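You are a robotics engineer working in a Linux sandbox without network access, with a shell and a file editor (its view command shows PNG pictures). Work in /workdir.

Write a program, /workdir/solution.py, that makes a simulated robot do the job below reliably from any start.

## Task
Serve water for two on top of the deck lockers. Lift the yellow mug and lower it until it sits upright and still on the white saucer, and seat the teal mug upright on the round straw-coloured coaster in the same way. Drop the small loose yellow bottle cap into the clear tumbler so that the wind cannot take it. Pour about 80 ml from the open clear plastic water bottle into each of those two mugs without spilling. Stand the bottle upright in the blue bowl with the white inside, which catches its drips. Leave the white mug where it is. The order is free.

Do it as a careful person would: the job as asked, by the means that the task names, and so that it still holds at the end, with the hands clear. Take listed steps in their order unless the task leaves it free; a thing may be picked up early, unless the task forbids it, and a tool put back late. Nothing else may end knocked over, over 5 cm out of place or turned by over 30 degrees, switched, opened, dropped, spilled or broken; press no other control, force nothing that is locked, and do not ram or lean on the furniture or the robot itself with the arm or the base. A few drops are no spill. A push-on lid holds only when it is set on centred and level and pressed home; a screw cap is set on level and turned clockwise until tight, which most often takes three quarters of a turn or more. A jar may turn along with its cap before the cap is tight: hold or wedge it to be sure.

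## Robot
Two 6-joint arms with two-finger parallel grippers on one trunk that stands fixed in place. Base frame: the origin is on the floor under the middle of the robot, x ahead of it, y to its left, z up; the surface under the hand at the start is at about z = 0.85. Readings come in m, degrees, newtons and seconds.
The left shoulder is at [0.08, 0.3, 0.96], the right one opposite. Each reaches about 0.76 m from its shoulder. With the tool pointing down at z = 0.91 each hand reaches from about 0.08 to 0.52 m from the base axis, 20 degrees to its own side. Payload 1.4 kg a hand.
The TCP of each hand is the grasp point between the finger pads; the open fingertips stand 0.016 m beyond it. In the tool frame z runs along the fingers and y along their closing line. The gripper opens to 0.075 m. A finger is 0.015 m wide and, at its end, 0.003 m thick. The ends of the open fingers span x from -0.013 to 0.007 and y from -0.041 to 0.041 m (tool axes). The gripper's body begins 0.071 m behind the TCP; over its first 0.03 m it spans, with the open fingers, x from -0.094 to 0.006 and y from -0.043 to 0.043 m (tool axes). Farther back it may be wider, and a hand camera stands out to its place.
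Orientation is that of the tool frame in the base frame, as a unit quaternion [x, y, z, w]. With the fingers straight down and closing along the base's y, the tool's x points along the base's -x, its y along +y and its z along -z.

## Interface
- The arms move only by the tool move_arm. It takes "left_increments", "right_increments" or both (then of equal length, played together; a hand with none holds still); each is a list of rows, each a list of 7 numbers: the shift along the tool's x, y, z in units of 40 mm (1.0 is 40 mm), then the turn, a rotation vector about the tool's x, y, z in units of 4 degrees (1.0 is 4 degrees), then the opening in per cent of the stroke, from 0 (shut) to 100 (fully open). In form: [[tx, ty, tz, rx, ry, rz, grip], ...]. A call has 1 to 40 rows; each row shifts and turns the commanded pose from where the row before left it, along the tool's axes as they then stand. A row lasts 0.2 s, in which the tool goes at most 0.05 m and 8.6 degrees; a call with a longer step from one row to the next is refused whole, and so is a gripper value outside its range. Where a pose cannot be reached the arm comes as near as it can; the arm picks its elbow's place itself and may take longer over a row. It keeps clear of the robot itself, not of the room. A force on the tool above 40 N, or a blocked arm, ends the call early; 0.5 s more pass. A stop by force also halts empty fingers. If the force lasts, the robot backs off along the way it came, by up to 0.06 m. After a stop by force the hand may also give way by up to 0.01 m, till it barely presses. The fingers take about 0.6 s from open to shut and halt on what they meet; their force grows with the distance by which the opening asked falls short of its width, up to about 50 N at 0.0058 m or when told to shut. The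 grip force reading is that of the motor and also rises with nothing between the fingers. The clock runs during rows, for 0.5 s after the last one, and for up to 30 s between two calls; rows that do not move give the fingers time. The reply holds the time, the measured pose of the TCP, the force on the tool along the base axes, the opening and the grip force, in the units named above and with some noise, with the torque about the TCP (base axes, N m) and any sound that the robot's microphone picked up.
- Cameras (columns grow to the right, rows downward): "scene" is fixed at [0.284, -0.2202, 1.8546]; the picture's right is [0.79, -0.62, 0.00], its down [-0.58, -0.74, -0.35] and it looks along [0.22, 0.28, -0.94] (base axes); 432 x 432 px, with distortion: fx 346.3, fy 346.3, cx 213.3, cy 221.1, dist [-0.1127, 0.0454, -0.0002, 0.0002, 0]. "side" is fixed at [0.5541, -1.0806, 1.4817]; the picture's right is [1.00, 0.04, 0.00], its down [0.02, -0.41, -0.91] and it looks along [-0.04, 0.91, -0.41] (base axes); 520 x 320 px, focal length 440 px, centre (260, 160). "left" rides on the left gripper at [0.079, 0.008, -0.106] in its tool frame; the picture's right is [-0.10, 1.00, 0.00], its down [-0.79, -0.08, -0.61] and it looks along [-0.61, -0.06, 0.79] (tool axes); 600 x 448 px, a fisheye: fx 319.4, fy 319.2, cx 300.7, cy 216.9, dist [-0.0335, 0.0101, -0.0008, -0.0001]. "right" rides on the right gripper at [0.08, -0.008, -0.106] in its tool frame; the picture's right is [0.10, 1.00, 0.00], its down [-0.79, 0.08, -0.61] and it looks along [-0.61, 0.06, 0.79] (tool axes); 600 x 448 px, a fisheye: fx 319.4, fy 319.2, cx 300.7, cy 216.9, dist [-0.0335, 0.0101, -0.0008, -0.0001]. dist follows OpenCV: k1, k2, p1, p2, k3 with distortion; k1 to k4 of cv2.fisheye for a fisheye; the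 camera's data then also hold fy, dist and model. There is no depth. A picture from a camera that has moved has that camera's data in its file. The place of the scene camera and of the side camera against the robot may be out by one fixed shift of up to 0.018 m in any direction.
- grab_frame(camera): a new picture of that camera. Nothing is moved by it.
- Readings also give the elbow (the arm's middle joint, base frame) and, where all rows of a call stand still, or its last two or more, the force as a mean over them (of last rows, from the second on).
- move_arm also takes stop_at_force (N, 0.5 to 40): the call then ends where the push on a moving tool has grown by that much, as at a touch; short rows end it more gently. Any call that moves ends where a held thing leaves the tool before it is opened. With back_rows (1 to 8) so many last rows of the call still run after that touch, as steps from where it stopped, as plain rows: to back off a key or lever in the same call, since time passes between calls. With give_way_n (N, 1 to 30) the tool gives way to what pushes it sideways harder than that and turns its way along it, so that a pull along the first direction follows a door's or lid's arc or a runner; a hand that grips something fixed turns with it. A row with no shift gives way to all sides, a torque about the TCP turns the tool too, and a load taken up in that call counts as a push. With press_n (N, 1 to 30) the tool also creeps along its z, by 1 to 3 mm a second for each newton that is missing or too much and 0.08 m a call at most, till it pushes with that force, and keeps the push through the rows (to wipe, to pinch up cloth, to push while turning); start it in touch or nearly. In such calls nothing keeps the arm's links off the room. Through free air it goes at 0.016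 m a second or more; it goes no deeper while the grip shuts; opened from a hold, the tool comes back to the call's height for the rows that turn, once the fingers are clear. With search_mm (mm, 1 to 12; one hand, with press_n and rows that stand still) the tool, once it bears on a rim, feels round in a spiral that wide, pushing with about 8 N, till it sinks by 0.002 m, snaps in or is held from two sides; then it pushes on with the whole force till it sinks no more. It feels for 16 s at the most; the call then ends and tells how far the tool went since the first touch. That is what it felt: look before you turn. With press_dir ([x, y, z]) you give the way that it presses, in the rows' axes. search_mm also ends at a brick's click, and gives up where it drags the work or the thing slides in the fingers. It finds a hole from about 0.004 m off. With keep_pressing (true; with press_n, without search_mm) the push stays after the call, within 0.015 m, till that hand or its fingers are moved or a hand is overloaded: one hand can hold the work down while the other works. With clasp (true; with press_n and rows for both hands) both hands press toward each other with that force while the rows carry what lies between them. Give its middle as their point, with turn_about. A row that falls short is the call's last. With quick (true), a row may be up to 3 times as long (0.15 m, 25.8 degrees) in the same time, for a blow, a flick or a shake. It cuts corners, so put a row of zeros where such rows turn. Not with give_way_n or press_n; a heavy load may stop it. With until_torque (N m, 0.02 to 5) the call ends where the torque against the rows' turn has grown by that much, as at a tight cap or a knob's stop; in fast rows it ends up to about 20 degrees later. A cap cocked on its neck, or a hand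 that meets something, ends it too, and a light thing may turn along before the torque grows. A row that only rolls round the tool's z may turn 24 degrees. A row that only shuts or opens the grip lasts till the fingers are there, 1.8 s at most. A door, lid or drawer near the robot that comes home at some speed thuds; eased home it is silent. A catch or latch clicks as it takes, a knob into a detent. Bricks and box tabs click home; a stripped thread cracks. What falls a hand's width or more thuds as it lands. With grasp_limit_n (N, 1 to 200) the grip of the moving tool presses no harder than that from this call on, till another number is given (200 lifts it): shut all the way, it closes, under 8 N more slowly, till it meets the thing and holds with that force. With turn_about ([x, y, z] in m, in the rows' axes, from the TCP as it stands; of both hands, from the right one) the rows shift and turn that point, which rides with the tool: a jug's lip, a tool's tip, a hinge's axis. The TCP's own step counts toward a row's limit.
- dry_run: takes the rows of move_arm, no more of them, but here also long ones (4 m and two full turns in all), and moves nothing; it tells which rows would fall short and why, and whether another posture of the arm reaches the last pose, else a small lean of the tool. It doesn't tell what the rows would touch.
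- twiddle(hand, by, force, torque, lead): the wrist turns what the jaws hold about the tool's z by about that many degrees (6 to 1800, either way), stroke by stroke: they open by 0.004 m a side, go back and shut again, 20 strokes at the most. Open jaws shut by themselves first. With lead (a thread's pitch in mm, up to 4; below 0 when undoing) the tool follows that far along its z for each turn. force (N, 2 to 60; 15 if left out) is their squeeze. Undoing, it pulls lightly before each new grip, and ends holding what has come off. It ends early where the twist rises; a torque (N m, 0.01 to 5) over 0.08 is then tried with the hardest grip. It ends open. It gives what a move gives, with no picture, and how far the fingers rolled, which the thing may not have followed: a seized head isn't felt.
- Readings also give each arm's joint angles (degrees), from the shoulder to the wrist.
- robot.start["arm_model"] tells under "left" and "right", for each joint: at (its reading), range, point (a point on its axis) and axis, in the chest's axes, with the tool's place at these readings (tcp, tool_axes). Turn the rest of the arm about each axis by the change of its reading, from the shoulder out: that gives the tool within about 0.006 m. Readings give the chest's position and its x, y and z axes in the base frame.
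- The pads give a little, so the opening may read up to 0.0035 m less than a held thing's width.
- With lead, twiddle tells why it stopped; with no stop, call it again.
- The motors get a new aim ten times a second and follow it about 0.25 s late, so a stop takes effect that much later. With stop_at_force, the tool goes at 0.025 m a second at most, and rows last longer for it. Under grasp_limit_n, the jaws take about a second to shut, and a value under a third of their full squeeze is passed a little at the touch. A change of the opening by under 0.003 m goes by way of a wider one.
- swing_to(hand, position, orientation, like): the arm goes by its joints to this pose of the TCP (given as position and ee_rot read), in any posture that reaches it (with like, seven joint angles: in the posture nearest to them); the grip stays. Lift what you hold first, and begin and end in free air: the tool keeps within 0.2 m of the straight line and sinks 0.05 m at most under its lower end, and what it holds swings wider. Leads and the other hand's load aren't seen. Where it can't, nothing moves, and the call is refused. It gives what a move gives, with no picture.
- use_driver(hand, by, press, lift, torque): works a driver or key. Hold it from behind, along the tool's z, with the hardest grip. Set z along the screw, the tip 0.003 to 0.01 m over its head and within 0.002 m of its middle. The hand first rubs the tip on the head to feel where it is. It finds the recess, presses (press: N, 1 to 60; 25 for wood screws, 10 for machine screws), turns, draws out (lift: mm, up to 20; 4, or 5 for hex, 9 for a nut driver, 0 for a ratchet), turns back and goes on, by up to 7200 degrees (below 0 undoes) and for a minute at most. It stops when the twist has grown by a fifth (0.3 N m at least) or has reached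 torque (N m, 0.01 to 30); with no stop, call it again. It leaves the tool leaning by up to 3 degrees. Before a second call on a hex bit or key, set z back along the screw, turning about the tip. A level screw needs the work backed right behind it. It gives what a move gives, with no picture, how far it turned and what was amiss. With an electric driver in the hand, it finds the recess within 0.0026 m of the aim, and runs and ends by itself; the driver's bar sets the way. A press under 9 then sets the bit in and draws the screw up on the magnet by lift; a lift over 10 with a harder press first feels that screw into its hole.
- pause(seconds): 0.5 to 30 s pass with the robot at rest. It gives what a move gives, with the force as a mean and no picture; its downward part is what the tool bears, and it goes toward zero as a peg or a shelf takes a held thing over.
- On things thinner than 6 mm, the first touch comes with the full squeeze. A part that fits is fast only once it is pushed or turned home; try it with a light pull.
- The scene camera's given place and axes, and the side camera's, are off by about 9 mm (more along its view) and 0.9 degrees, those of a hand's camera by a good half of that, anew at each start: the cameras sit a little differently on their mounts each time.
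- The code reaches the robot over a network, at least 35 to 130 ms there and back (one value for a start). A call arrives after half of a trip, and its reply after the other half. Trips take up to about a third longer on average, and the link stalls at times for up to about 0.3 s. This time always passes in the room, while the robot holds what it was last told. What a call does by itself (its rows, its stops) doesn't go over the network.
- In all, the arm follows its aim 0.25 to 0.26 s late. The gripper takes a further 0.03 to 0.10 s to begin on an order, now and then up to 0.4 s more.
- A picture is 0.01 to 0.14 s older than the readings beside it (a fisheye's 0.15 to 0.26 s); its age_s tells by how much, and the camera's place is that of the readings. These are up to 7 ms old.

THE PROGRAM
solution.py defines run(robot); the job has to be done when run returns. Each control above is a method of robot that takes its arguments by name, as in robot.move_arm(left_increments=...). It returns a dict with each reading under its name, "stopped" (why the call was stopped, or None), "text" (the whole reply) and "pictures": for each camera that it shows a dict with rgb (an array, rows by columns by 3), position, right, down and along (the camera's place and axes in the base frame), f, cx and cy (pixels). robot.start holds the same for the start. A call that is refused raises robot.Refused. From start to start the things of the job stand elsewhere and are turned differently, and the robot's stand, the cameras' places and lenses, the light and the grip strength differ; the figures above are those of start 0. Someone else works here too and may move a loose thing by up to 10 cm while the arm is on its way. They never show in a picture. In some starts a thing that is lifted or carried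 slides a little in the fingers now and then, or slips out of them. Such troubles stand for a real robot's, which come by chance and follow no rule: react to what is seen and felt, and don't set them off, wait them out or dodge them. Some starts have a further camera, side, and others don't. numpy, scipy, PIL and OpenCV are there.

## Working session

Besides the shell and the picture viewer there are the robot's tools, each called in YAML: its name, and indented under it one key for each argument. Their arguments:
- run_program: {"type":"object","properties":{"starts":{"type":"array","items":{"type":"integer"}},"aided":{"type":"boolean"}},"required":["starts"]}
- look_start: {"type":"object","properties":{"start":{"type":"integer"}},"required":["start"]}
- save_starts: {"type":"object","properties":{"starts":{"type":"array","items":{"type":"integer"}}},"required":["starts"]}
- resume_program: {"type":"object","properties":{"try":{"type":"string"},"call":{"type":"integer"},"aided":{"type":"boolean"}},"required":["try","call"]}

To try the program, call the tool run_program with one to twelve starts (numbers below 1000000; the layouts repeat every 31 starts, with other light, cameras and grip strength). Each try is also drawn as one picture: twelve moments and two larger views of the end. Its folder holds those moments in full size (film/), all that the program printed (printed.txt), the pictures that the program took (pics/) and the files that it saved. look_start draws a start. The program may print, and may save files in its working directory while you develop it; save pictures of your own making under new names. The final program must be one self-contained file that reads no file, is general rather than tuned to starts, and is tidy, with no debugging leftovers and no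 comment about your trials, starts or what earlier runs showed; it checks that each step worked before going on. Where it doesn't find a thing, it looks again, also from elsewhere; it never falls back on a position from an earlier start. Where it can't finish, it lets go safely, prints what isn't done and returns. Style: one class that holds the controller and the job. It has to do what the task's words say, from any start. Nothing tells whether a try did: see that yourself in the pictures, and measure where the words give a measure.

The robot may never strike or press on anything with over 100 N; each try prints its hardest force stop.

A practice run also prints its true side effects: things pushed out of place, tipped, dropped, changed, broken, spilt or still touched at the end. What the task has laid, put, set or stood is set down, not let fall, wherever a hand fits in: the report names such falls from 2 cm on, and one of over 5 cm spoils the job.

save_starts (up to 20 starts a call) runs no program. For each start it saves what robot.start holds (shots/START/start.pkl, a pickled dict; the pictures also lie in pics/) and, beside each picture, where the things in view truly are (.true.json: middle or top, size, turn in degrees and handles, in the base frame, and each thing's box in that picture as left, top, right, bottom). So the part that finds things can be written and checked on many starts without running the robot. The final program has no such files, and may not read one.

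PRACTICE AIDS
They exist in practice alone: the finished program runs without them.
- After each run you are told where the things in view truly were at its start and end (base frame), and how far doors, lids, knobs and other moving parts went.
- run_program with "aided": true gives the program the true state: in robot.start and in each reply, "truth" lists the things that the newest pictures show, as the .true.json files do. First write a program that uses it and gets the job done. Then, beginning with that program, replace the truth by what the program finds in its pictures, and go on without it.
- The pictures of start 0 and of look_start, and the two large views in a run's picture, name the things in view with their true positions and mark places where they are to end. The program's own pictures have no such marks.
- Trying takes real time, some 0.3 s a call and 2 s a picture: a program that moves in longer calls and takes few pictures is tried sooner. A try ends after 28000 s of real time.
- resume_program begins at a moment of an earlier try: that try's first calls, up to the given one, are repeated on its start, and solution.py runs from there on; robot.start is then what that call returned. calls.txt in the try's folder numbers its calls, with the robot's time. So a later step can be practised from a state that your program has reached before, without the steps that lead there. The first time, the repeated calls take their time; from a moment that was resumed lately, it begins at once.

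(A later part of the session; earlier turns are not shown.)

run_program:
  starts: [0,1,3,5,8,9,12,17,21,24,27,30]
  aided: true

```text
start 0: the program ran to its end; ended at 96 s after 73 calls; force stops 0; side effects: none; picture: runs/007_start0/film.png
truly, at the start (base frame, m): mug middle [0.423, 0.082, 0.894], turned 3.0 degrees; woven coaster middle [0.632, -0.032, 0.852], turned -5.0 degrees; lid middle [0.45, 0.354, 0.856], turned 0.0 degrees; deck tumbler middle [0.444, 0.228, 0.896], turned -92.0 degrees; mug middle [0.555, 0.338, 0.894], turned -84.0 degrees; saucer middle [0.692, 0.228, 0.86], turned -95.0 degrees; picnic water bottle middle [0.508, -0.164, 0.956], turned -52.0 degrees; bowl middle [0.669, -0.211, 0.879], turned -90.0 degrees; mug middle [0.719, -0.336, 0.894], turned 0.0 degrees; deck cloth middle [0.581, -0.621, 0.853]; beaker middle [0.543, -0.245, 0.513], turned -89.0 degrees; towel locker door middle [0.369, 0.255, 0.47], turned to 0.0 degrees (shut 0.0, open 95.0); game locker door middle [0.369, -0.195, 0.47], turned to 0.0 degrees (shut 0.0, open 95.0); picnic mat middle [0.579, 0.629, 0.852]; steel boule middle [0.546, -0.141, 0.496], turned -90.0 degrees
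truly, at the end (base frame, m): mug middle [0.423, 0.082, 0.894], turned 3.0 degrees; woven coaster middle [0.632, -0.032, 0.852], turned -5.0 degrees; lid middle [0.45, 0.354, 0.856], turned 0.0 degrees; deck tumbler middle [0.444, 0.228, 0.896], turned -92.0 degrees; mug middle [0.555, 0.338, 0.894], turned -84.0 degrees; saucer middle [0.692, 0.228, 0.86], turned -95.0 degrees; picnic water bottle middle [0.508, -0.164, 0.956], turned -52.0 degrees; bowl middle [0.669, -0.211, 0.879], turned -90.0 degrees
truly, parts that move: towel locker door turns from 0 (shut) to 95 (open) degrees: 0 at the start, 0 to 0 on the way, 0 at the end; game locker door turns from 0 (shut) to 95 (open) degrees: 0 at the start, 0 to 0 on the way, 0 at the end
[0.07, 0.06, -0.11] w 0.0749 0.0 None []
still right t 52.7 real 0.9 err [ 0.1271  0.0456 -1.2   ] [ 0.   0.6 -0.3] F [2.7, -1.8, 2.4] T [0.02, 0.03, -0.03] w 0.0749 0.0 None []
park right real 1.9
jmove left t 57.6 real 4.5 err [3.9 2.  0.4] [-0.2  0.4  0.8] F [4.7, 1.8, 2.4] T [0.01, 0.04, 0.04] w 0.0749 0.1 None []
jmove right t 62.0 real 4.3 err [-1.6 -1.8  2.2] [0.1 0.1 0.1] F [3.0, 1.3, 3.9] T [-0.04, 0.1, -0.02] w 0.0749 0.1 None []
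still right t 62.9 real 0.9 err [-1.8 -0.7  3.5] [ 0.2 -0.1  0.2] F [0.1, -0.2, 1.8] T [-0.01, 0.03, 0.03] w 0.0749 0.1 None []
hand left real 1.9
move right t 65.0 real 1.9 err [-1.8 -0.6  3. ] [0.2 0.  0.2] F [-1.9, -1.9, -1.2] T [0.03, -0.02, 0.02] w 0.0029 0.0 None []
hand left real 1.7
move right t 67.2 real 1.8 err [-1.6 -0.7  3. ] [ 0.2 -0.1  0.1] F [-0.5, -0.8, 1.3] T [0.0, 0.08, 0.0] w 0.0748 0.0 None []
jmove right t 70.7 real 3.6 err [ 2.8  3.1 -3.8] [-0.6  0.7  0.1] F [3.6, 1.4, 1.7] T [-0.11, -0.01, 0.02] w 0.0748 0.1 None []
still right t 71.7 real 1.1 err [ 3.   2.7 -3.7] [-0.6  0.5  0.1] F [2.5, 1.3, 1.6] T [-0.05, 0.05, 0.0] w 0.0748 0.0 None []
hand left real 1.6
move right t 73.7 real 1.8 err [ 2.9  2.6 -3.4] [-0.4  0.7  0.2] F [2.0, 0.9, 0.7] T [0.0, 0.02, -0.02] w 0.0042 0.1 None []
hand left real 1.4
move right t 75.9 real 1.9 err [ 2.5  2.1 -2.8] [-0.4  0.5  0.1] F [2.9, 2.2, 1.2] T [0.0, 0.05, -0.04] w 0.075 0.0 None []
jmove right t 81.8 real 5.8 err [-0.3 -1.8 -1.7] [0.  0.3 0. ] F [-2.8, -2.1, -1.6] T [0.02, 0.04, 0.06] w 0.075 0.0 None []
still right t 82.8 real 1.1 err [-0.3 -1.7 -1.7] [0.  0.3 0. ] F [-2.3, -3.0, -1.5] T [0.0, 0.02, 0.05] w 0.075 0.2 None []
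hand left real 1.5
move right t 84.8 real 1.6 err [-0.6 -1.3  0.4] [-0.2  0.   0. ] F [-0.2, -2.0, -0.6] T [-0.03, 0.03, 0.02] w 0.0032 0.1 None []
hand left real 1.7
move right t 86.8 real 1.7 err [-0.6 -1.2  0.4] [-0.   0.1 -0. ] F [-0.9, -2.7, -1.8] T [0.0, 0.0, 0.03] w 0.0746 0.0 None []
jmove right t 90.8 real 4.0 err [-1.   0.5  0.9] [-0.  -0.5 -0.1] F [0.0, 0.5, -0.6] T [-0.05, -0.03, -0.05] w 0.0746 0.0 None []
still right t 91.8 real 1.2 err [-0.8  0.6  0.8] [-0.  -0.3 -0.2] F [-3.9, -0.3, -2.3] T [-0.04, -0.07, -0.04] w 0.0746 0.0 None []
hand left real 1.5
move right t 93.8 real 1.7 err [-1.1  0.2  0.7] [-0.   0.   0.1] F [-4.4, -0.5, -2.8] T [0.05, -0.04, -0.05] w 0.004 0.1 None []
hand left real 1.5
move right t 96.3 real 2.1 err [-1.4  0.6  0.9] [-0.   0.   0.1] F [-0.1, 0.8, 0.3] T [-0.02, -0.01, 0.01] w 0.075 0.1 None []

start 1: the program ran to its end; ended at 55 s after 48 calls; force stops 0; side effects: none; picture: runs/007_start1/film.png
truly, at the start (base frame, m): mug middle [0.521, -0.006, 0.894], turned -67.0 degrees; woven coaster middle [0.739, -0.086, 0.852], turned 33.0 degrees; lid middle [0.481, 0.27, 0.856], turned 0.0 degrees; deck tumbler middle [0.506, 0.153, 0.896], turned 103.0 degrees; mug middle [0.641, 0.26, 0.894], turned -16.0 degrees; saucer middle [0.702, 0.095, 0.86], turned 16.0 degrees; picnic water bottle middle [0.469, -0.151, 0.956], turned 111.0 degrees; bowl middle [0.486, -0.289, 0.879], turned 89.0 degrees; picnic mat middle [0.579, 0.579, 0.852]; game locker door middle [0.369, -0.245, 0.47], turned to 0.0 degrees (shut 0.0, open 95.0); towel locker door middle [0.369, 0.205, 0.47], turned to 0.0 degrees (shut 0.0, open 95.0)
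truly, at the end (base frame, m): mug middle [0.521, -0.006, 0.894], turned -67.0 degrees; woven coaster middle [0.739, -0.086, 0.852], turned 33.0 degrees; lid middle [0.481, 0.27, 0.856], turned 0.0 degrees; deck tumbler middle [0.506, 0.153, 0.896], turned 103.0 degrees; mug middle [0.641, 0.26, 0.894], turned -16.0 degrees; saucer middle [0.702, 0.095, 0.86], turned 16.0 degrees; picnic water bottle middle [0.469, -0.151, 0.956], turned 111.0 degrees; bowl middle [0.486, -0.289, 0.879], turned 89.0 degrees; picnic mat middle [0.579, 0.579, 0.852]; deck cloth middle [0.581, -0.671, 0.853]
truly, parts that move: game locker door turns from 0 (shut) to 95 (open) degrees: 0 at the start, 0 to 0 on the way, 0 at the end; towel locker door turns from 0 (shut) to 95 (open) degrees: 0 at the start, 0 to 0 on the way, 0 at the end
ll left t 26.6 real 1.4 err [-3.5 -0.4 -1.1] [ 0.3  0.5 -0.2] F [-2.6, -0.9, -3.5] T [0.04, 0.03, -0.01] w 0.0749 0.0 None []
view left real 2.0
jmove left t 28.5 real 2.5 err [0.3723 1.3568 2.2   ] [-0.  -0.2  0.8] F [1.3, 0.9, 2.5] T [0.0, 0.05, 0.02] w 0.0749 0.0 None []
still left t 29.3 real 0.9 err [0.3723 1.2568 2.1   ] [-0.2 -0.1  0.7] F [-1.9, 1.2, -1.8] T [-0.03, -0.02, 0.03] w 0.0749 0.0 None []
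view left real 2.0
snap scene real 1.2
jmove left t 32.1 real 3.0 err [ 2.6898 -0.2    -2.    ] [-0.3  0.4  0.4] F [5.4, -3.5, 5.4] T [0.0, 0.05, 0.09] w 0.0749 0.0 None []
still left t 32.9 real 0.8 err [ 2.6898 -0.3    -2.2   ] [-0.2  0.5  0.4] F [3.7, -0.7, 2.6] T [-0.05, -0.01, 0.01] w 0.0749 0.2 None []
view left real 1.7
jmove left t 36.5 real 3.9 err [-0.2729 -0.4456 -1.9   ] [-0.3  0.3  0.1] F [2.6, 2.0, 3.1] T [-0.01, 0.14, 0.06] w 0.0749 0.0 None []
still left t 37.3 real 1.5 err [-0.4729 -0.3456 -1.9   ] [-0.4  0.3  0.2] F [2.0, 0.6, 1.9] T [-0.04, 0.04, 0.06] w 0.0749 0.0 None []
park left real 3.2
jmove right t 39.6 real 2.9 err [-0.6423  0.0055 -0.6   ] [ 0.5 -0.1  0.5] F [-6.0, -2.2, -6.6] T [0.05, -0.09, 0.05] w 0.075 0.0 None []
still right t 40.5 real 1.0 err [-0.7423  0.0055 -0.6   ] [ 0.6 -0.1  0.4] F [-2.1, -1.2, -3.8] T [0.04, -0.03, 0.03] w 0.075 0.2 None []
view right real 4.5
jmove right t 43.9 real 3.9 err [-2.5 -0.6 -0.2] [-0.3  0.6  0.1] F [-7.4, 2.3, -7.9] T [-0.1, -0.02, -0.03] w 0.075 0.1 None []
still right t 44.7 real 1.2 err [-2.5 -0.7  0. ] [-0.3  0.5  0.2] F [-4.2, 2.1, -4.9] T [-0.04, 0.03, 0.02] w 0.075 0.0 None []
view right real 2.9
jmove right t 46.6 real 2.2 err [-2.3277 -1.5568  1.5   ] [-0.2  0.3 -0.5] F [-4.7, -1.6, -4.3] T [0.01, 0.01, -0.02] w 0.075 0.1 None []
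still right t 47.4 real 0.9 err [-2.5277 -1.2568  1.6   ] [-0.1  0.3 -0.4] F [-1.5, -1.2, -0.9] T [-0.03, 0.02, 0.02] w 0.075 0.0 None []
view right real 3.2
snap scene real 1.5
jmove right t 50.3 real 3.1 err [ 3.8898  1.8    -1.6   ] [ 0.5  0.1 -0.3] F [1.6, -0.2, -0.1] T [0.11, -0.03, 0.03] w 0.075 0.1 None []
still right t 51.1 real 1.1 err [ 3.8898  1.8    -1.6   ] [ 0.5  0.1 -0.4] F [2.7, 1.4, 1.9] T [0.07, 0.0, 0.0] w 0.075 0.0 None []
view right real 3.2
jmove right t 54.5 real 3.6 err [ 0.1271 -1.1544 -0.2   ] [ 0.2  0.4 -0.2] F [2.7, -2.7, 3.3] T [-0.03, 0.02, -0.12] w 0.075 0.0 None []
still right t 55.3 real 1.2 err [ 0.0271 -1.2544 -0.3   ] [ 0.2  0.4 -0.2] F [2.7, -1.7, 2.5] T [0.01, -0.01, -0.06] w 0.075 0.0 None []
park right real 3.5

start 3: the program ran to its end; ended at 56 s after 48 calls; force stops 0; side effects: none; picture: runs/007_start3/film.png
truly, at the start (base frame, m): mug middle [0.469, 0.057, 0.894], turned 83.0 degrees; woven coaster middle [0.649, -0.092, 0.852], turned 178.0 degrees; lid middle [0.461, 0.32, 0.856], turned 0.0 degrees; deck tumbler middle [0.48, 0.192, 0.896], turned 172.0 degrees; mug middle [0.607, 0.331, 0.894], turned -43.0 degrees; saucer middle [0.639, 0.118, 0.86], turned -17.0 degrees; picnic water bottle middle [0.48, -0.084, 0.956], turned 180.0 degrees; bowl middle [0.564, -0.36, 0.879], turned 21.0 degrees; mug middle [0.73, -0.37, 0.894], turned 0.0 degrees; deck cloth middle [0.631, -0.621, 0.853]; picnic mat middle [0.629, 0.629, 0.852]; towel locker door middle [0.419, 0.255, 0.47], turned to 0.0 degrees (shut 0.0, open 95.0); game locker door middle [0.419, -0.195, 0.47], turned to 0.0 degrees (shut 0.0, open 95.0)
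truly, at the end (base frame, m): mug middle [0.469, 0.057, 0.894], turned 83.0 degrees; woven coaster middle [0.649, -0.092, 0.852], turned 178.0 degrees; lid middle [0.461, 0.32, 0.856], turned 0.0 degrees; deck tumbler middle [0.48, 0.192, 0.896], turned 172.0 degrees; mug middle [0.607, 0.331, 0.894], turned -43.0 degrees; saucer middle [0.639, 0.118, 0.86], turned -17.0 degrees; picnic water bottle middle [0.48, -0.084, 0.956], turned 180.0 degrees; bowl middle [0.564, -0.36, 0.879], turned 21.0 degrees
truly, parts that move: towel locker door turns from 0 (shut) to 95 (open) degrees: 0 at the start, 0 to 0 on the way, 0 at the end; game locker door turns from 0 (shut) to 95 (open) degrees: 0 at the start, 0 to 0 on the way, 0 at the end
ill left t 26.8 real 1.3 err [-3.1 -1.5  0.8] [ 0.5  0.1 -0.2] F [-3.1, -1.6, -2.7] T [0.04, 0.03, 0.01] w 0.0751 0.1 None []
view left real 2.1
jmove left t 28.8 real 2.5 err [-1.7277  3.0568 -1.7   ] [-0.   0.1  0.6] F [-8.2, 1.1, -6.1] T [0.0, -0.01, 0.06] w 0.0751 0.1 None []
still left t 29.6 real 0.8 err [-2.1277  1.8568 -1.5   ] [-0.2  0.2  0.5] F [-3.9, 1.4, -2.8] T [0.02, 0.02, 0.05] w 0.0751 0.1 None []
view left real 4.6
snap scene real 1.0
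jmove left t 32.5 real 3.1 err [ 3.1898 -0.3    -1.5   ] [-0.3  0.4  0.2] F [2.6, -0.1, 1.0] T [-0.13, 0.02, -0.02] w 0.0751 0.1 None []
still left t 33.3 real 1.0 err [ 2.8898 -0.7    -1.5   ] [-0.1  0.3  0.2] F [2.2, -0.3, 2.0] T [-0.08, 0.0, 0.0] w 0.0751 0.0 None []
view left real 3.5
jmove left t 36.7 real 4.0 err [ 0.8271 -2.1456 -1.8   ] [-0.2  0.2  0.4] F [1.2, 0.6, 2.0] T [0.03, 0.06, 0.06] w 0.0751 0.1 None []
still left t 37.5 real 1.4 err [ 0.8271 -2.2456 -1.8   ] [-0.2  0.2  0.4] F [1.8, 1.0, 0.7] T [0.01, 0.03, 0.05] w 0.0751 0.0 None []
park left real 3.9
jmove right t 39.8 real 2.4 err [-0.6423 -0.2945 -0.6   ] [ 0.4 -0.3 -0.2] F [-5.5, -0.3, -7.0] T [0.01, -0.1, -0.08] w 0.075 0.0 None []
still right t 40.6 real 0.9 err [-0.9423  0.4055 -0.4   ] [ 0.4 -0.3 -0.2] F [-2.0, -0.8, -3.7] T [0.0, -0.06, -0.03] w 0.075 0.1 None []
view right real 5.7
jmove right t 44.0 real 3.9 err [-3.9  0.1 -3. ] [-0.4  0.4  0.3] F [-5.6, 0.8, -5.2] T [-0.09, 0.05, -0.02] w 0.075 0.0 None []
still right t 44.9 real 1.4 err [-4.   0.1 -3. ] [-0.4  0.4  0.3] F [-4.4, 1.1, -3.2] T [-0.05, 0.06, -0.01] w 0.075 0.2 None []
view right real 3.5
jmove right t 46.8 real 2.3 err [-0.1277 -3.6568  4.    ] [ 0.1 -0.2 -0.5] F [-10.4, -2.7, -9.8] T [0.0, -0.1, -0.01] w 0.075 0.0 None []
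still right t 47.6 real 1.0 err [ 0.1723 -3.5568  4.3   ] [ 0.2 -0.2 -0.5] F [-4.9, -1.5, -4.7] T [0.04, -0.05, -0.06] w 0.075 0.0 None []
view right real 3.4
snap scene real 1.7
jmove right t 50.5 real 3.0 err [ 2.1898  0.4    -3.    ] [ 0.2  0.7 -0.5] F [2.0, -1.1, 0.8] T [0.09, -0.05, -0.06] w 0.075 0.0 None []
still right t 51.3 real 0.9 err [ 2.0898  0.5    -2.9   ] [ 0.2  0.7 -0.5] F [3.4, 0.9, 0.7] T [0.07, 0.01, 0.02] w 0.075 0.0 None []
view right real 4.0
jmove right t 54.6 real 3.7 err [ 2.0271  1.8456 -1.5   ] [0.4 0.4 0.2] F [0.3, 0.1, 0.0] T [-0.07, -0.02, 0.06] w 0.075 0.0 None []
still right t 55.5 real 1.3 err [ 2.0271  1.8456 -1.5   ] [0.4 0.4 0.2] F [1.2, -1.0, 0.7] T [0.02, 0.01, 0.04] w 0.075 0.0 None []
park right real 4.8

start 5: the program ran to its end; ended at 55 s after 48 calls; force stops 0; side effects: none; picture: runs/007_start5/film.png
truly, at the start (base frame, m): mug middle [0.495, -0.03, 0.894], turned 0.0 degrees; woven coaster middle [0.692, -0.138, 0.852], turned 82.0 degrees; lid middle [0.466, 0.27, 0.856], turned 0.0 degrees; deck tumbler middle [0.51, 0.075, 0.896], turned 101.0 degrees; mug middle [0.653, 0.278, 0.894], turned 153.0 degrees; saucer middle [0.708, 0.118, 0.86], turned -4.0 degrees; picnic water bottle middle [0.468, -0.127, 0.956], turned 58.0 degrees; bowl middle [0.509, -0.321, 0.879], turned 71.0 degrees; mug middle [0.735, -0.42, 0.894], turned 0.0 degrees; picnic mat middle [0.629, 0.579, 0.852]; game locker door middle [0.419, -0.245, 0.47], turned to 0.0 degrees (shut 0.0, open 95.0); towel locker door middle [0.419, 0.205, 0.47], turned to 0.0 degrees (shut 0.0, open 95.0); deck cloth middle [0.631, -0.671, 0.853]
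truly, at the end (base frame, m): mug middle [0.495, -0.03, 0.894], turned 0.0 degrees; woven coaster middle [0.692, -0.138, 0.852], turned 82.0 degrees; lid middle [0.466, 0.27, 0.856], turned 0.0 degrees; deck tumbler middle [0.51, 0.075, 0.896], turned 101.0 degrees; mug middle [0.653, 0.278, 0.894], turned 153.0 degrees; saucer middle [0.708, 0.118, 0.86], turned -4.0 degrees; picnic water bottle middle [0.468, -0.127, 0.956], turned 58.0 degrees; bowl middle [0.509, -0.321, 0.879], turned 71.0 degrees
truly, parts that move: game locker door turns from 0 (shut) to 95 (open) degrees: 0 at the start, 0 to 0 on the way, 0 at the end; towel locker door turns from 0 (shut) to 95 (open) degrees: 0 at the start, 0 to 0 on the way, 0 at the end
l left t 26.5 real 1.4 err [-2.3  0.3  0.3] [ 0.1  0.5 -0.4] F [-3.3, -0.7, -3.5] T [0.01, 0.03, -0.02] w 0.075 0.0 None []
view left real 4.2
jmove left t 28.4 real 1.8 err [-1.2277  1.8568  3.    ] [-0.  -0.2  0.2] F [-1.6, 0.5, 0.1] T [0.02, 0.08, 0.03] w 0.075 0.0 None []
still left t 29.2 real 0.8 err [-1.4277  1.4568  3.    ] [-0.1 -0.1  0.3] F [-2.1, 0.0, -1.9] T [-0.01, 0.08, 0.05] w 0.075 0.0 None []
view left real 2.0
snap scene real 1.1
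jmove left t 32.0 real 2.5 err [ 4.1898 -1.9    -1.4   ] [-0.2  0.3  0.1] F [4.1, -1.7, 3.3] T [-0.05, -0.05, -0.01] w 0.075 0.0 None []
still left t 32.8 real 0.7 err [ 4.1898 -1.9    -1.5   ] [-0.2  0.3  0.1] F [2.9, -1.9, 2.3] T [-0.07, -0.07, 0.01] w 0.075 0.0 None []
view left real 1.8
jmove left t 36.1 real 3.1 err [ 1.6271 -0.0456 -0.1   ] [-0.   0.5  0.4] F [1.6, 0.9, 1.4] T [0.03, 0.01, 0.07] w 0.075 0.1 None []
still left t 36.9 real 1.1 err [ 0.9271 -0.7456 -0.8   ] [-0.   0.6  0.2] F [2.2, 2.1, 2.5] T [0.03, 0.02, 0.03] w 0.075 0.1 None []
park left real 3.4
jmove right t 39.2 real 2.1 err [-1.2423  1.8055  0.8   ] [ 0.3 -0.1  0.5] F [-1.3, -0.4, -2.6] T [0.06, -0.06, 0.0] w 0.0751 0.0 None []
still right t 40.0 real 0.8 err [-1.2423  1.8055  0.7   ] [ 0.3 -0.1  0.5] F [-2.8, -1.4, -3.5] T [0.06, -0.07, 0.05] w 0.0751 0.1 None []
view right real 4.0
jmove right t 43.4 real 3.5 err [-2.2  0.1  0.5] [-0.4  0.4  0.2] F [-3.4, 0.9, -1.7] T [-0.07, 0.04, -0.01] w 0.0751 0.1 None []
still right t 44.2 real 1.2 err [-2.2 -0.4  0.5] [-0.2  0.4  0.2] F [-3.5, 2.2, -3.1] T [-0.05, 0.07, -0.01] w 0.0751 0.0 None []
view right real 2.1
jmove right t 46.1 real 1.9 err [ 0.7723 -3.3568  3.    ] [ 0.1 -0.3 -0.5] F [4.5, 1.7, 5.6] T [-0.07, 0.1, -0.12] w 0.0751 0.0 None []
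still right t 46.9 real 0.8 err [ 0.4723 -2.7568  2.7   ] [ 0.1 -0.2 -0.4] F [1.2, 0.6, 0.3] T [-0.04, 0.02, -0.06] w 0.0751 0.0 None []
view right real 2.0
snap scene real 0.8
jmove right t 49.8 real 2.8 err [ 3.2898  1.9    -2.1   ] [ 0.3  0.6 -0.1] F [7.5, 3.9, 6.4] T [0.02, 0.08, -0.05] w 0.0751 0.0 None []
still right t 50.6 real 0.8 err [ 2.9898  1.9    -2.6   ] [0.2 0.7 0. ] F [4.0, 2.3, 3.0] T [0.04, 0.03, 0.01] w 0.0751 0.1 None []
view right real 2.9
jmove right t 53.9 real 3.2 err [ 0.3271  0.3456 -2.4   ] [ 0.2  0.4 -0.2] F [2.7, -2.4, 3.3] T [0.05, 0.05, -0.1] w 0.0751 0.1 None []
still right t 54.7 real 2.8 err [ 0.2271  0.3456 -2.5   ] [ 0.2  0.5 -0.4] F [0.4, -2.4, 3.8] T [0.06, 0.09, -0.06] w 0.0751 0.2 None []
park right real 2.4

start 8: the program ran to its end; ended at 52 s after 48 calls; force stops 0; side effects: none; picture: runs/007_start8/film.png
truly, at the start (base frame, m): mug middle [0.425, 0.05, 0.894], turned -81.0 degrees; woven coaster middle [0.69, 0.053, 0.852], turned -43.0 degrees; lid middle [0.429, 0.37, 0.856], turned 0.0 degrees; deck tumbler middle [0.429, 0.263, 0.896], turned -79.0 degrees; mug middle [0.55, 0.394, 0.894], turned 106.0 degrees; saucer middle [0.595, 0.224, 0.86], turned 175.0 degrees; picnic water bottle middle [0.549, -0.071, 0.956], turned -68.0 degrees; bowl middle [0.519, -0.29, 0.879], turned -45.0 degrees; mug middle [0.698, -0.32, 0.894], turned 0.0 degrees; deck cloth middle [0.581, -0.571, 0.853]; beaker middle [0.442, -0.301, 0.513], turned -80.0 degrees; beaker middle [0.442, -0.194, 0.513], turned -90.0 degrees; towel locker door middle [0.369, 0.305, 0.47], turned to 0.0 degrees (shut 0.0, open 95.0); game locker door middle [0.369, -0.145, 0.47], turned to 0.0 degrees (shut 0.0,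 open 95.0)
truly, at the end (base frame, m): mug middle [0.425, 0.05, 0.894], turned -81.0 degrees; woven coaster middle [0.69, 0.053, 0.852], turned -43.0 degrees; lid middle [0.429, 0.37, 0.856], turned 0.0 degrees; deck tumbler middle [0.429, 0.263, 0.896], turned -79.0 degrees; mug middle [0.55, 0.394, 0.894], turned 106.0 degrees; saucer middle [0.595, 0.224, 0.86], turned 175.0 degrees; picnic water bottle middle [0.549, -0.071, 0.956], turned -68.0 degrees; bowl middle [0.519, -0.29, 0.879], turned -45.0 degrees; deck cloth middle [0.581, -0.571, 0.853]; picnic mat middle [0.579, 0.679, 0.852]
truly, parts that move: towel locker door turns from 0 (shut) to 95 (open) degrees: 0 at the start, 0 to 0 on the way, 0 at the end; game locker door turns from 0 (shut) to 95 (open) degrees: 0 at the start, 0 to 0 on the way, 0 at the end
still left t 25.2 real 1.1 err [-2.8  0.9 -0.4] [ 0.5  0.1 -0.2] F [-4.2, -0.6, -3.8] T [0.05, 0.02, -0.02] w 0.0748 0.0 None []
view left real 1.8
jmove left t 27.1 real 1.7 err [1.9723 1.3568 3.8   ] [-0.5 -0.3  0.6] F [1.8, -0.3, 2.4] T [0.01, 0.05, 0.02] w 0.0748 0.0 None []
still left t 27.8 real 0.7 err [1.9723 1.2568 3.8   ] [-0.5 -0.3  0.6] F [0.8, 0.5, 1.7] T [0.02, 0.03, 0.04] w 0.0748 0.0 None []
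view left real 3.6
snap scene real 1.2
jmove left t 30.5 real 2.5 err [ 3.3898  0.2    -2.    ] [-0.3  0.6  0.2] F [6.4, -3.1, 6.3] T [-0.03, 0.08, 0.04] w 0.0748 0.1 None []
still left t 31.3 real 0.7 err [ 3.3898  0.1    -2.2   ] [-0.3  0.7  0.3] F [3.0, -1.5, 4.5] T [-0.02, 0.04, 0.03] w 0.0748 0.0 None []
view left real 2.9
jmove left t 34.5 real 3.2 err [ 2.8271 -1.3456 -2.1   ] [-0.3  0.4 -0.3] F [1.7, 4.6, 4.7] T [-0.04, 0.01, -0.07] w 0.0748 0.0 None []
still left t 35.3 real 0.9 err [ 1.9271 -0.9456 -2.7   ] [-0.3  0.3 -0.1] F [1.9, 1.5, 2.0] T [0.02, 0.05, -0.04] w 0.0748 0.0 None []
park left real 2.9
jmove right t 37.5 real 2.2 err [2.0577 0.0055 0.6   ] [-0.  -0.2 -0.1] F [-0.7, -1.0, -1.4] T [0.05, -0.02, 0.09] w 0.0749 0.0 None []
still right t 38.3 real 0.7 err [2.1577 0.9055 0.6   ] [ 0.1 -0.3 -0.1] F [-0.6, 0.3, 0.0] T [-0.01, -0.01, 0.0] w 0.0749 0.0 None []
view right real 4.3
jmove right t 41.6 real 2.9 err [-3.2  0.8  0.7] [-0.2  0.1  0.3] F [-1.0, 0.7, -1.0] T [-0.05, 0.09, 0.01] w 0.0749 0.1 None []
still right t 42.3 real 1.0 err [-3.2  0.8  0.7] [-0.2  0.1  0.3] F [-2.6, 0.3, -1.8] T [-0.04, 0.05, 0.0] w 0.0749 0.1 None []
view right real 2.7
jmove right t 44.2 real 1.8 err [-1.4277 -2.2568  3.3   ] [ 0.1 -0.5 -0.7] F [-7.1, -1.7, -6.3] T [0.01, -0.02, -0.11] w 0.0749 0.1 None []
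still right t 44.9 real 0.8 err [ 0.2723 -2.0568  2.8   ] [ 0.  -0.5 -0.7] F [3.1, 0.7, 1.9] T [-0.07, -0.02, -0.09] w 0.0749 0.2 None []
view right real 1.6
snap scene real 0.7
jmove right t 47.6 real 2.6 err [ 2.5898  0.5    -2.8   ] [ 0.1  0.5 -0.4] F [3.8, 2.2, 4.4] T [0.04, 0.06, 0.02] w 0.0749 0.1 None []
still right t 48.4 real 0.8 err [ 2.4898  0.6    -2.9   ] [ 0.1  0.5 -0.4] F [4.1, 1.8, 2.8] T [0.01, 0.02, 0.04] w 0.0749 0.1 None []
view right real 2.3
jmove right t 51.6 real 3.1 err [ 1.0271 -0.0544 -2.3   ] [ 0.3  0.2 -0.1] F [3.1, -3.7, 5.0] T [0.05, 0.03, -0.05] w 0.0749 0.0 None []
still right t 52.4 real 2.7 err [ 0.8271 -0.0544 -2.3   ] [ 0.3  0.4 -0.2] F [2.0, -2.6, 1.8] T [0.01, 0.02, -0.07] w 0.0749 0.1 None []
park right real 2.3

start 9: the program ran to its end; ended at 56 s after 48 calls; force stops 0; side effects: none; picture: runs/007_start9/film.png
truly, at the start (base frame, m): mug middle [0.543, 0.05, 0.894], turned -11.0 degrees; woven coaster middle [0.736, -0.036, 0.852], turned 134.0 degrees; lid middle [0.5, 0.363, 0.856], turned 0.0 degrees; deck tumbler middle [0.484, 0.176, 0.896], turned 4.0 degrees; mug middle [0.668, 0.361, 0.894], turned -12.0 degrees; saucer middle [0.67, 0.212, 0.86], turned -92.0 degrees; picnic water bottle middle [0.517, -0.069, 0.956], turned 107.0 degrees; bowl middle [0.591, -0.259, 0.879], turned -50.0 degrees; mug middle [0.769, -0.327, 0.894], turned 0.0 degrees; deck cloth middle [0.631, -0.621, 0.853]; picnic mat middle [0.629, 0.629, 0.852]; towel locker door middle [0.419, 0.255, 0.47], turned to 0.0 degrees (shut 0.0, open 95.0); game locker door middle [0.419, -0.195, 0.47], turned to 0.0 degrees (shut 0.0, open 95.0)
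truly, at the end (base frame, m): mug middle [0.543, 0.05, 0.894], turned -11.0 degrees; woven coaster middle [0.736, -0.036, 0.852], turned 134.0 degrees; lid middle [0.5, 0.363, 0.856], turned 0.0 degrees; deck tumbler middle [0.484, 0.176, 0.896], turned 4.0 degrees; mug middle [0.668, 0.361, 0.894], turned -12.0 degrees; saucer middle [0.67, 0.212, 0.86], turned -92.0 degrees; picnic water bottle middle [0.517, -0.069, 0.956], turned 107.0 degrees; bowl middle [0.591, -0.259, 0.879], turned -50.0 degrees
truly, parts that move: towel locker door turns from 0 (shut) to 95 (open) degrees: 0 at the start, 0 to 0 on the way, 0 at the end; game locker door turns from 0 (shut) to 95 (open) degrees: 0 at the start, 0 to 0 on the way, 0 at the end
ll left t 26.6 real 1.0 err [-3.1 -0.6 -0.5] [ 0.3  0.5 -0.2] F [-4.2, -1.2, -4.6] T [0.08, 0.04, 0.02] w 0.0753 0.0 None []
view left real 1.9
jmove left t 28.5 real 1.9 err [-0.7277  2.7568  3.2   ] [-0.2 -0.3  0.5] F [4.7, -1.3, 5.3] T [0.04, 0.07, 0.06] w 0.0753 0.1 None []
still left t 29.3 real 0.7 err [-0.7277  2.4568  2.9   ] [-0.2 -0.3  0.5] F [0.0, -0.4, 2.0] T [-0.01, 0.01, 0.03] w 0.0753 0.1 None []
view left real 3.4
snap scene real 1.1
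jmove left t 32.3 real 2.8 err [ 2.9898 -1.6    -1.5   ] [-0.5  0.4  0.2] F [6.7, -3.7, 7.5] T [-0.04, 0.05, 0.02] w 0.0753 0.0 None []
still left t 33.1 real 0.8 err [ 2.8898 -1.7    -1.5   ] [-0.5  0.4  0.2] F [4.5, -1.6, 2.7] T [-0.02, 0.01, 0.02] w 0.0753 0.0 None []
view left real 2.3
jmove left t 36.4 real 3.1 err [-0.3729  1.6544 -1.    ] [-0.   0.   0.3] F [0.7, 0.1, -0.2] T [0.05, -0.01, 0.05] w 0.0753 0.1 None []
still left t 37.2 real 1.0 err [-0.4729  1.6544 -1.    ] [-0.   0.   0.3] F [1.1, 1.4, 0.6] T [0.0, -0.02, 0.05] w 0.0753 0.1 None []
park left real 2.6
jmove right t 39.6 real 2.2 err [ 1.5577 -0.0945  0.2   ] [ 0.4 -0.2  0.7] F [-5.8, -2.3, -7.5] T [0.03, -0.1, 0.11] w 0.075 0.0 None []
still right t 40.4 real 0.8 err [ 1.1577 -0.1945  1.2   ] [ 0.4 -0.3  0.7] F [-1.7, -0.8, -3.9] T [0.04, -0.05, 0.07] w 0.075 0.1 None []
view right real 3.9
jmove right t 43.9 real 3.0 err [-1.5 -0.2 -1.6] [-0.3  0.2  0.3] F [-6.6, 2.9, -7.5] T [-0.06, -0.06, -0.05] w 0.075 0.0 None []
still right t 44.8 real 1.1 err [-1.5 -0.2 -1.6] [-0.3  0.2  0.3] F [-2.1, 0.3, -2.4] T [-0.05, 0.02, -0.01] w 0.075 0.1 None []
view right real 2.1
jmove right t 46.7 real 1.9 err [ 1.3723 -3.2568  0.3   ] [ 0.1  0.1 -0.5] F [2.7, -0.5, 1.6] T [0.0, 0.01, 0.01] w 0.075 0.0 None []
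still right t 47.5 real 0.9 err [ 1.4723 -3.0568  0.1   ] [ 0.1  0.1 -0.5] F [-2.0, -0.8, -0.9] T [-0.01, 0.03, -0.05] w 0.075 0.2 None []
view right real 1.7
snap scene real 0.8
jmove right t 50.4 real 2.6 err [ 3.8898  2.     -2.2   ] [ 0.3  0.2 -0.2] F [7.2, 2.4, 5.9] T [0.1, -0.04, 0.0] w 0.075 0.1 None []
still right t 51.2 real 0.8 err [ 3.7898  2.1    -2.6   ] [ 0.3  0.2 -0.2] F [3.9, 1.3, 2.3] T [0.07, 0.02, 0.02] w 0.075 0.0 None []
view right real 2.5
jmove right t 54.5 real 3.2 err [-0.6729 -0.8544 -0.8   ] [-0.   0.3 -0.7] F [4.0, -3.7, 3.4] T [0.01, 0.02, -0.1] w 0.075 0.1 None []
still right t 55.4 real 1.0 err [-0.7729 -0.8544 -0.9   ] [-0.   0.3 -0.7] F [2.7, -1.7, 2.5] T [-0.05, 0.09, -0.05] w 0.075 0.0 None []
park right real 1.8

start 12: the program ran to its end; ended at 57 s after 48 calls; force stops 0; side effects: none; picture: runs/007_start12/film.png
truly, at the start (base frame, m): mug middle [0.499, 0.07, 0.894], turned 0.0 degrees; woven coaster middle [0.679, -0.056, 0.852], turned -25.0 degrees; lid middle [0.47, 0.37, 0.856], turned 0.0 degrees; deck tumbler middle [0.471, 0.284, 0.896], turned 130.0 degrees; mug middle [0.629, 0.406, 0.894], turned 161.0 degrees; saucer middle [0.767, 0.18, 0.86], turned -88.0 degrees; picnic water bottle middle [0.46, -0.046, 0.956], turned -9.0 degrees; bowl middle [0.543, -0.236, 0.879], turned -65.0 degrees; mug middle [0.739, -0.32, 0.894], turned 0.0 degrees; deck cloth middle [0.631, -0.571, 0.853]; towel locker door middle [0.419, 0.305, 0.47], turned to 0.0 degrees (shut 0.0, open 95.0); game locker door middle [0.419, -0.145, 0.47], turned to 0.0 degrees (shut 0.0, open 95.0)
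truly, at the end (base frame, m): mug middle [0.499, 0.07, 0.894], turned 0.0 degrees; woven coaster middle [0.679, -0.056, 0.852], turned -25.0 degrees; lid middle [0.47, 0.37, 0.856], turned 0.0 degrees; deck tumbler middle [0.471, 0.284, 0.896], turned 130.0 degrees; mug middle [0.629, 0.406, 0.894], turned 161.0 degrees; saucer middle [0.767, 0.18, 0.86], turned -88.0 degrees; picnic water bottle middle [0.46, -0.046, 0.956], turned -9.0 degrees; bowl middle [0.543, -0.236, 0.879], turned -65.0 degrees
truly, parts that move: towel locker door turns from 0 (shut) to 95 (open) degrees: 0 at the start, 0 to 0 on the way, 0 at the end; game locker door turns from 0 (shut) to 95 (open) degrees: 0 at the start, 0 to 0 on the way, 0 at the end
1 real 1.4 err [-1.2 -3.6  0.1] [ 0.4  0.3 -0.3] F [-4.1, -1.6, -2.5] T [0.06, 0.01, 0.0] w 0.0749 0.0 None []
view left real 3.4
jmove left t 29.2 real 2.1 err [-2.0277  1.8568  2.1   ] [-0.2 -0.   0.6] F [4.8, -0.2, 5.3] T [0.05, 0.09, -0.01] w 0.0749 0.0 None []
still left t 30.0 real 0.9 err [-1.9277  1.8568  1.9   ] [-0.2  0.1  0.5] F [0.0, 0.7, 0.0] T [0.0, 0.01, 0.01] w 0.0749 0.1 None []
view left real 2.2
snap scene real 3.2
jmove left t 33.0 real 3.1 err [ 4.8898 -2.     -0.8   ] [-0.4  0.2  0.2] F [2.4, -0.3, 1.4] T [-0.09, -0.02, 0.02] w 0.0749 0.1 None []
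still left t 33.9 real 1.0 err [ 4.7898 -2.1    -0.9   ] [-0.4  0.2  0.2] F [3.8, -1.0, 2.4] T [-0.07, -0.03, -0.02] w 0.0749 0.1 None []
view left real 2.6
jmove left t 37.3 real 3.1 err [-0.3729  1.3544  1.1   ] [-0.2  0.2  0.4] F [3.9, 3.3, 4.3] T [-0.04, 0.01, 0.1] w 0.0749 0.0 None []
still left t 38.2 real 2.2 err [-0.6729  1.5544  1.    ] [-0.1  0.2  0.3] F [2.2, 0.9, 1.0] T [0.02, 0.02, 0.04] w 0.0749 0.1 None []
park left real 2.9
jmove right t 40.6 real 2.2 err [ 0.2577 -0.4945 -0.3   ] [ 0.2 -0.3 -0.7] F [-1.3, -0.6, -2.6] T [0.04, -0.03, -0.08] w 0.0749 0.0 None []
still right t 41.4 real 0.8 err [-0.2423 -0.4945  0.8   ] [ 0.2 -0.3 -0.6] F [-2.8, 0.0, -3.3] T [0.04, -0.05, -0.06] w 0.0749 0.0 None []
view right real 4.3
jmove right t 44.9 real 3.2 err [-2.7  1.7  2.5] [-0.3  0.1  0.6] F [-7.4, 1.2, -7.8] T [-0.07, -0.01, 0.0] w 0.0749 0.1 None []
still right t 46.0 real 1.2 err [-2.7  1.6  2.6] [-0.3  0.1  0.6] F [-3.7, 1.3, -3.4] T [-0.08, 0.02, -0.01] w 0.0749 0.1 None []
view right real 2.7
jmove right t 48.0 real 2.0 err [ 3.2723 -1.1568  6.    ] [ 0.  -0.4 -0.6] F [-7.4, -2.3, -6.8] T [0.05, -0.07, -0.04] w 0.0749 0.0 None []
still right t 48.9 real 0.9 err [ 3.1723 -0.9568  6.1   ] [ 0.1 -0.4 -0.4] F [-5.3, -1.2, -5.4] T [0.03, -0.08, -0.02] w 0.0749 0.0 None []
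view right real 1.7
snap scene real 1.0
jmove right t 52.1 real 2.8 err [ 3.9898  1.1    -0.6   ] [ 0.2  0.8 -0.5] F [1.6, 0.0, -0.8] T [0.05, -0.05, -0.05] w 0.0749 0.2 None []
still right t 52.9 real 0.8 err [ 3.9898  1.1    -0.5   ] [ 0.4  0.7 -0.4] F [1.4, 0.7, 1.8] T [0.03, -0.02, -0.01] w 0.0749 0.0 None []
view right real 2.4
jmove right t 56.4 real 3.4 err [ 0.9271 -3.0544  2.2   ] [0.  0.1 0.5] F [2.4, -3.3, 3.1] T [0.0, -0.03, 0.09] w 0.0749 0.1 None []
still right t 57.2 real 1.0 err [ 0.5271 -2.9544  2.1   ] [0.  0.1 0.5] F [1.6, -2.3, 2.6] T [-0.02, -0.01, 0.05] w 0.0749 0.0 None []
park right real 1.7

start 17: the program ran to its end; ended at 98 s after 73 calls; force stops 0; side effects: none; picture: runs/007_start17/film.png
truly, at the start (base frame, m): mug middle [0.5, -0.017, 0.894], turned -171.0 degrees; woven coaster middle [0.703, -0.036, 0.852], turned -119.0 degrees; lid middle [0.466, 0.32, 0.856], turned 0.0 degrees; deck tumbler middle [0.479, 0.238, 0.896], turned 16.0 degrees; mug middle [0.562, 0.36, 0.894], turned -8.0 degrees; saucer middle [0.74, 0.182, 0.86], turned -139.0 degrees; picnic water bottle middle [0.57, -0.125, 0.956], turned 91.0 degrees; bowl middle [0.514, -0.246, 0.879], turned -1.0 degrees; mug middle [0.735, -0.37, 0.894], turned 0.0 degrees; deck cloth middle [0.631, -0.621, 0.853]; game locker door middle [0.419, -0.195, 0.47], turned to 0.0 degrees (shut 0.0, open 95.0); towel locker door middle [0.419, 0.255, 0.47], turned to 0.0 degrees (shut 0.0, open 95.0)
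truly, at the end (base frame, m): mug middle [0.5, -0.017, 0.894], turned -171.0 degrees; woven coaster middle [0.703, -0.036, 0.852], turned -119.0 degrees; lid middle [0.466, 0.32, 0.856], turned 0.0 degrees; deck tumbler middle [0.479, 0.238, 0.896], turned 16.0 degrees; mug middle [0.562, 0.36, 0.894], turned -8.0 degrees; saucer middle [0.74, 0.182, 0.86], turned -139.0 degrees; picnic water bottle middle [0.57, -0.125, 0.956], turned 91.0 degrees; bowl middle [0.514, -0.246, 0.879], turned -1.0 degrees
truly, parts that move: game locker door turns from 0 (shut) to 95 (open) degrees: 0 at the start, 0 to 0 on the way, 0 at the end; towel locker door turns from 0 (shut) to 95 (open) degrees: 0 at the start, 0 to 0 on the way, 0 at the end
0.07] w 0.0749 0.0 None []
still right t 54.7 real 2.6 err [-0.3729  1.4456 -0.2   ] [0.1 0.3 0. ] F [2.8, -2.3, 2.7] T [0.02, 0.04, -0.04] w 0.0749 0.0 None []
park right real 3.1
jmove left t 59.8 real 4.7 err [1.2 3.5 1.2] [-0.1 -0.4  0.5] F [3.7, 1.3, 1.6] T [-0.05, -0.01, 0.07] w 0.0751 0.0 None []
jmove right t 64.1 real 4.1 err [-2.2 -2.1  3.8] [ 0.3 -0.1  0.2] F [0.3, -0.3, 1.5] T [-0.04, 0.04, 0.05] w 0.0749 0.1 None []
still right t 65.1 real 1.0 err [-2.2 -1.8  3.7] [ 0.2 -0.1  0.3] F [0.1, -0.3, 0.2] T [-0.03, 0.03, 0.03] w 0.0749 0.1 None []
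hand left real 2.1
move right t 67.2 real 1.5 err [-1.5 -2.2  4. ] [ 0.2 -0.2 -0.1] F [0.7, -0.2, 1.7] T [-0.03, 0.05, 0.02] w 0.0044 0.1 None []
hand left real 1.5
move right t 69.3 real 1.6 err [-0.8 -2.5  2.9] [ 0.1 -0.2 -0. ] F [-1.8, -0.5, -1.6] T [0.0, -0.01, 0.03] w 0.0747 0.0 None []
jmove right t 72.6 real 3.0 err [ 2.2  1.6 -3.3] [-0.4  0.5 -0.2] F [-1.0, -0.4, -1.9] T [0.06, -0.1, 0.01] w 0.0747 0.1 None []
still right t 73.6 real 1.0 err [ 2.3  1.4 -3.3] [-0.4  0.5 -0.2] F [1.0, 0.4, 0.1] T [0.0, 0.01, -0.05] w 0.0747 0.0 None []
hand left real 1.5
move right t 75.7 real 1.5 err [ 2.2  1.4 -3.1] [-0.2  0.5 -0.2] F [0.7, 0.4, 0.3] T [0.0, -0.03, -0.01] w 0.0034 0.1 None []
hand left real 1.4
move right t 77.8 real 1.5 err [ 2.3  1.2 -3. ] [-0.3  0.4 -0.2] F [0.5, 0.9, 0.8] T [-0.03, 0.02, 0.01] w 0.0745 0.1 None []
jmove right t 83.8 real 5.4 err [-0.1 -2.8 -1.1] [0.3 0.4 0.1] F [-3.3, -3.3, -1.8] T [-0.01, -0.02, 0.03] w 0.0745 0.2 None []
still right t 84.8 real 1.0 err [-0.1 -2.7 -1. ] [0.2 0.2 0.1] F [-4.2, -2.7, -3.1] T [0.02, 0.01, 0.03] w 0.0745 0.1 None []
hand left real 1.4
move right t 86.9 real 1.5 err [ 0.4 -1.9 -0.6] [ 0.   0.3 -0.2] F [-2.8, -2.2, -2.4] T [-0.02, 0.01, 0.05] w 0.0047 0.0 None []
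hand left real 1.4
move right t 89.0 real 1.5 err [ 0.4 -1.9 -0.3] [ 0.   0.3 -0.2] F [-2.5, -1.8, -2.0] T [0.0, -0.03, 0.0] w 0.0751 0.1 None []
jmove right t 93.1 real 3.7 err [-0.6  0.8  0.6] [ 0.  -0.4 -0. ] F [0.0, -0.3, -0.1] T [0.0, -0.1, 0.0] w 0.0751 0.2 None []
still right t 94.1 real 0.8 err [-0.4  0.8  0.6] [-0.  -0.3 -0.2] F [-2.5, 0.9, -2.8] T [0.02, -0.05, -0.02] w 0.0751 0.1 None []
hand left real 1.7
move right t 96.2 real 1.5 err [-0.6  0.7  0.4] [-0.  -0.2 -0.1] F [-1.1, -0.3, -1.3] T [-0.02, 0.0, -0.01] w 0.0029 0.0 None []
hand left real 1.4
move right t 98.3 real 1.5 err [-0.5  0.6  0.4] [-0.1 -0.2 -0.2] F [-2.9, -0.1, -2.6] T [0.01, -0.01, -0.01] w 0.0749 0.1 None []

start 21: the program ran to its end; ended at 95 s after 73 calls; force stops 0; side effects: none; picture: runs/007_start21/film.png
truly, at the start (base frame, m): mug middle [0.589, 0.073, 0.894], turned 179.0 degrees; woven coaster middle [0.707, -0.053, 0.852], turned 45.0 degrees; lid middle [0.517, 0.37, 0.856], turned 0.0 degrees; deck tumbler middle [0.52, 0.214, 0.896], turned -103.0 degrees; mug middle [0.782, 0.339, 0.894], turned -8.0 degrees; saucer middle [0.667, 0.2, 0.86], turned 0.0 degrees; picnic water bottle middle [0.56, -0.08, 0.956], turned 45.0 degrees; bowl middle [0.588, -0.274, 0.879], turned -59.0 degrees; mug middle [0.786, -0.32, 0.894], turned 0.0 degrees; deck cloth middle [0.681, -0.571, 0.853]; towel locker door middle [0.469, 0.305, 0.47], turned to 0.0 degrees (shut 0.0, open 95.0); game locker door middle [0.469, -0.145, 0.47], turned to 0.0 degrees (shut 0.0, open 95.0)
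truly, at the end (base frame, m): mug middle [0.589, 0.073, 0.894], turned 179.0 degrees; woven coaster middle [0.707, -0.053, 0.852], turned 45.0 degrees; lid middle [0.517, 0.37, 0.856], turned 0.0 degrees; deck tumbler middle [0.52, 0.214, 0.896], turned -103.0 degrees; mug middle [0.782, 0.339, 0.894], turned -8.0 degrees; saucer middle [0.667, 0.2, 0.86], turned 0.0 degrees; picnic water bottle middle [0.56, -0.08, 0.956], turned 45.0 degrees; bowl middle [0.588, -0.274, 0.879], turned -59.0 degrees
truly, parts that move: towel locker door turns from 0 (shut) to 95 (open) degrees: 0 at the start, 0 to 0 on the way, 0 at the end; game locker door turns from 0 (shut) to 95 (open) degrees: 0 at the start, 0 to 0 on the way, 0 at the end
-0.03] w 0.0748 0.0 None []
still right t 52.5 real 2.8 err [ 0.7271 -0.6544  0.    ] [ 0.   0.3 -0.2] F [1.1, -1.8, 4.3] T [0.02, 0.04, 0.02] w 0.0748 0.1 None []
park right real 2.8
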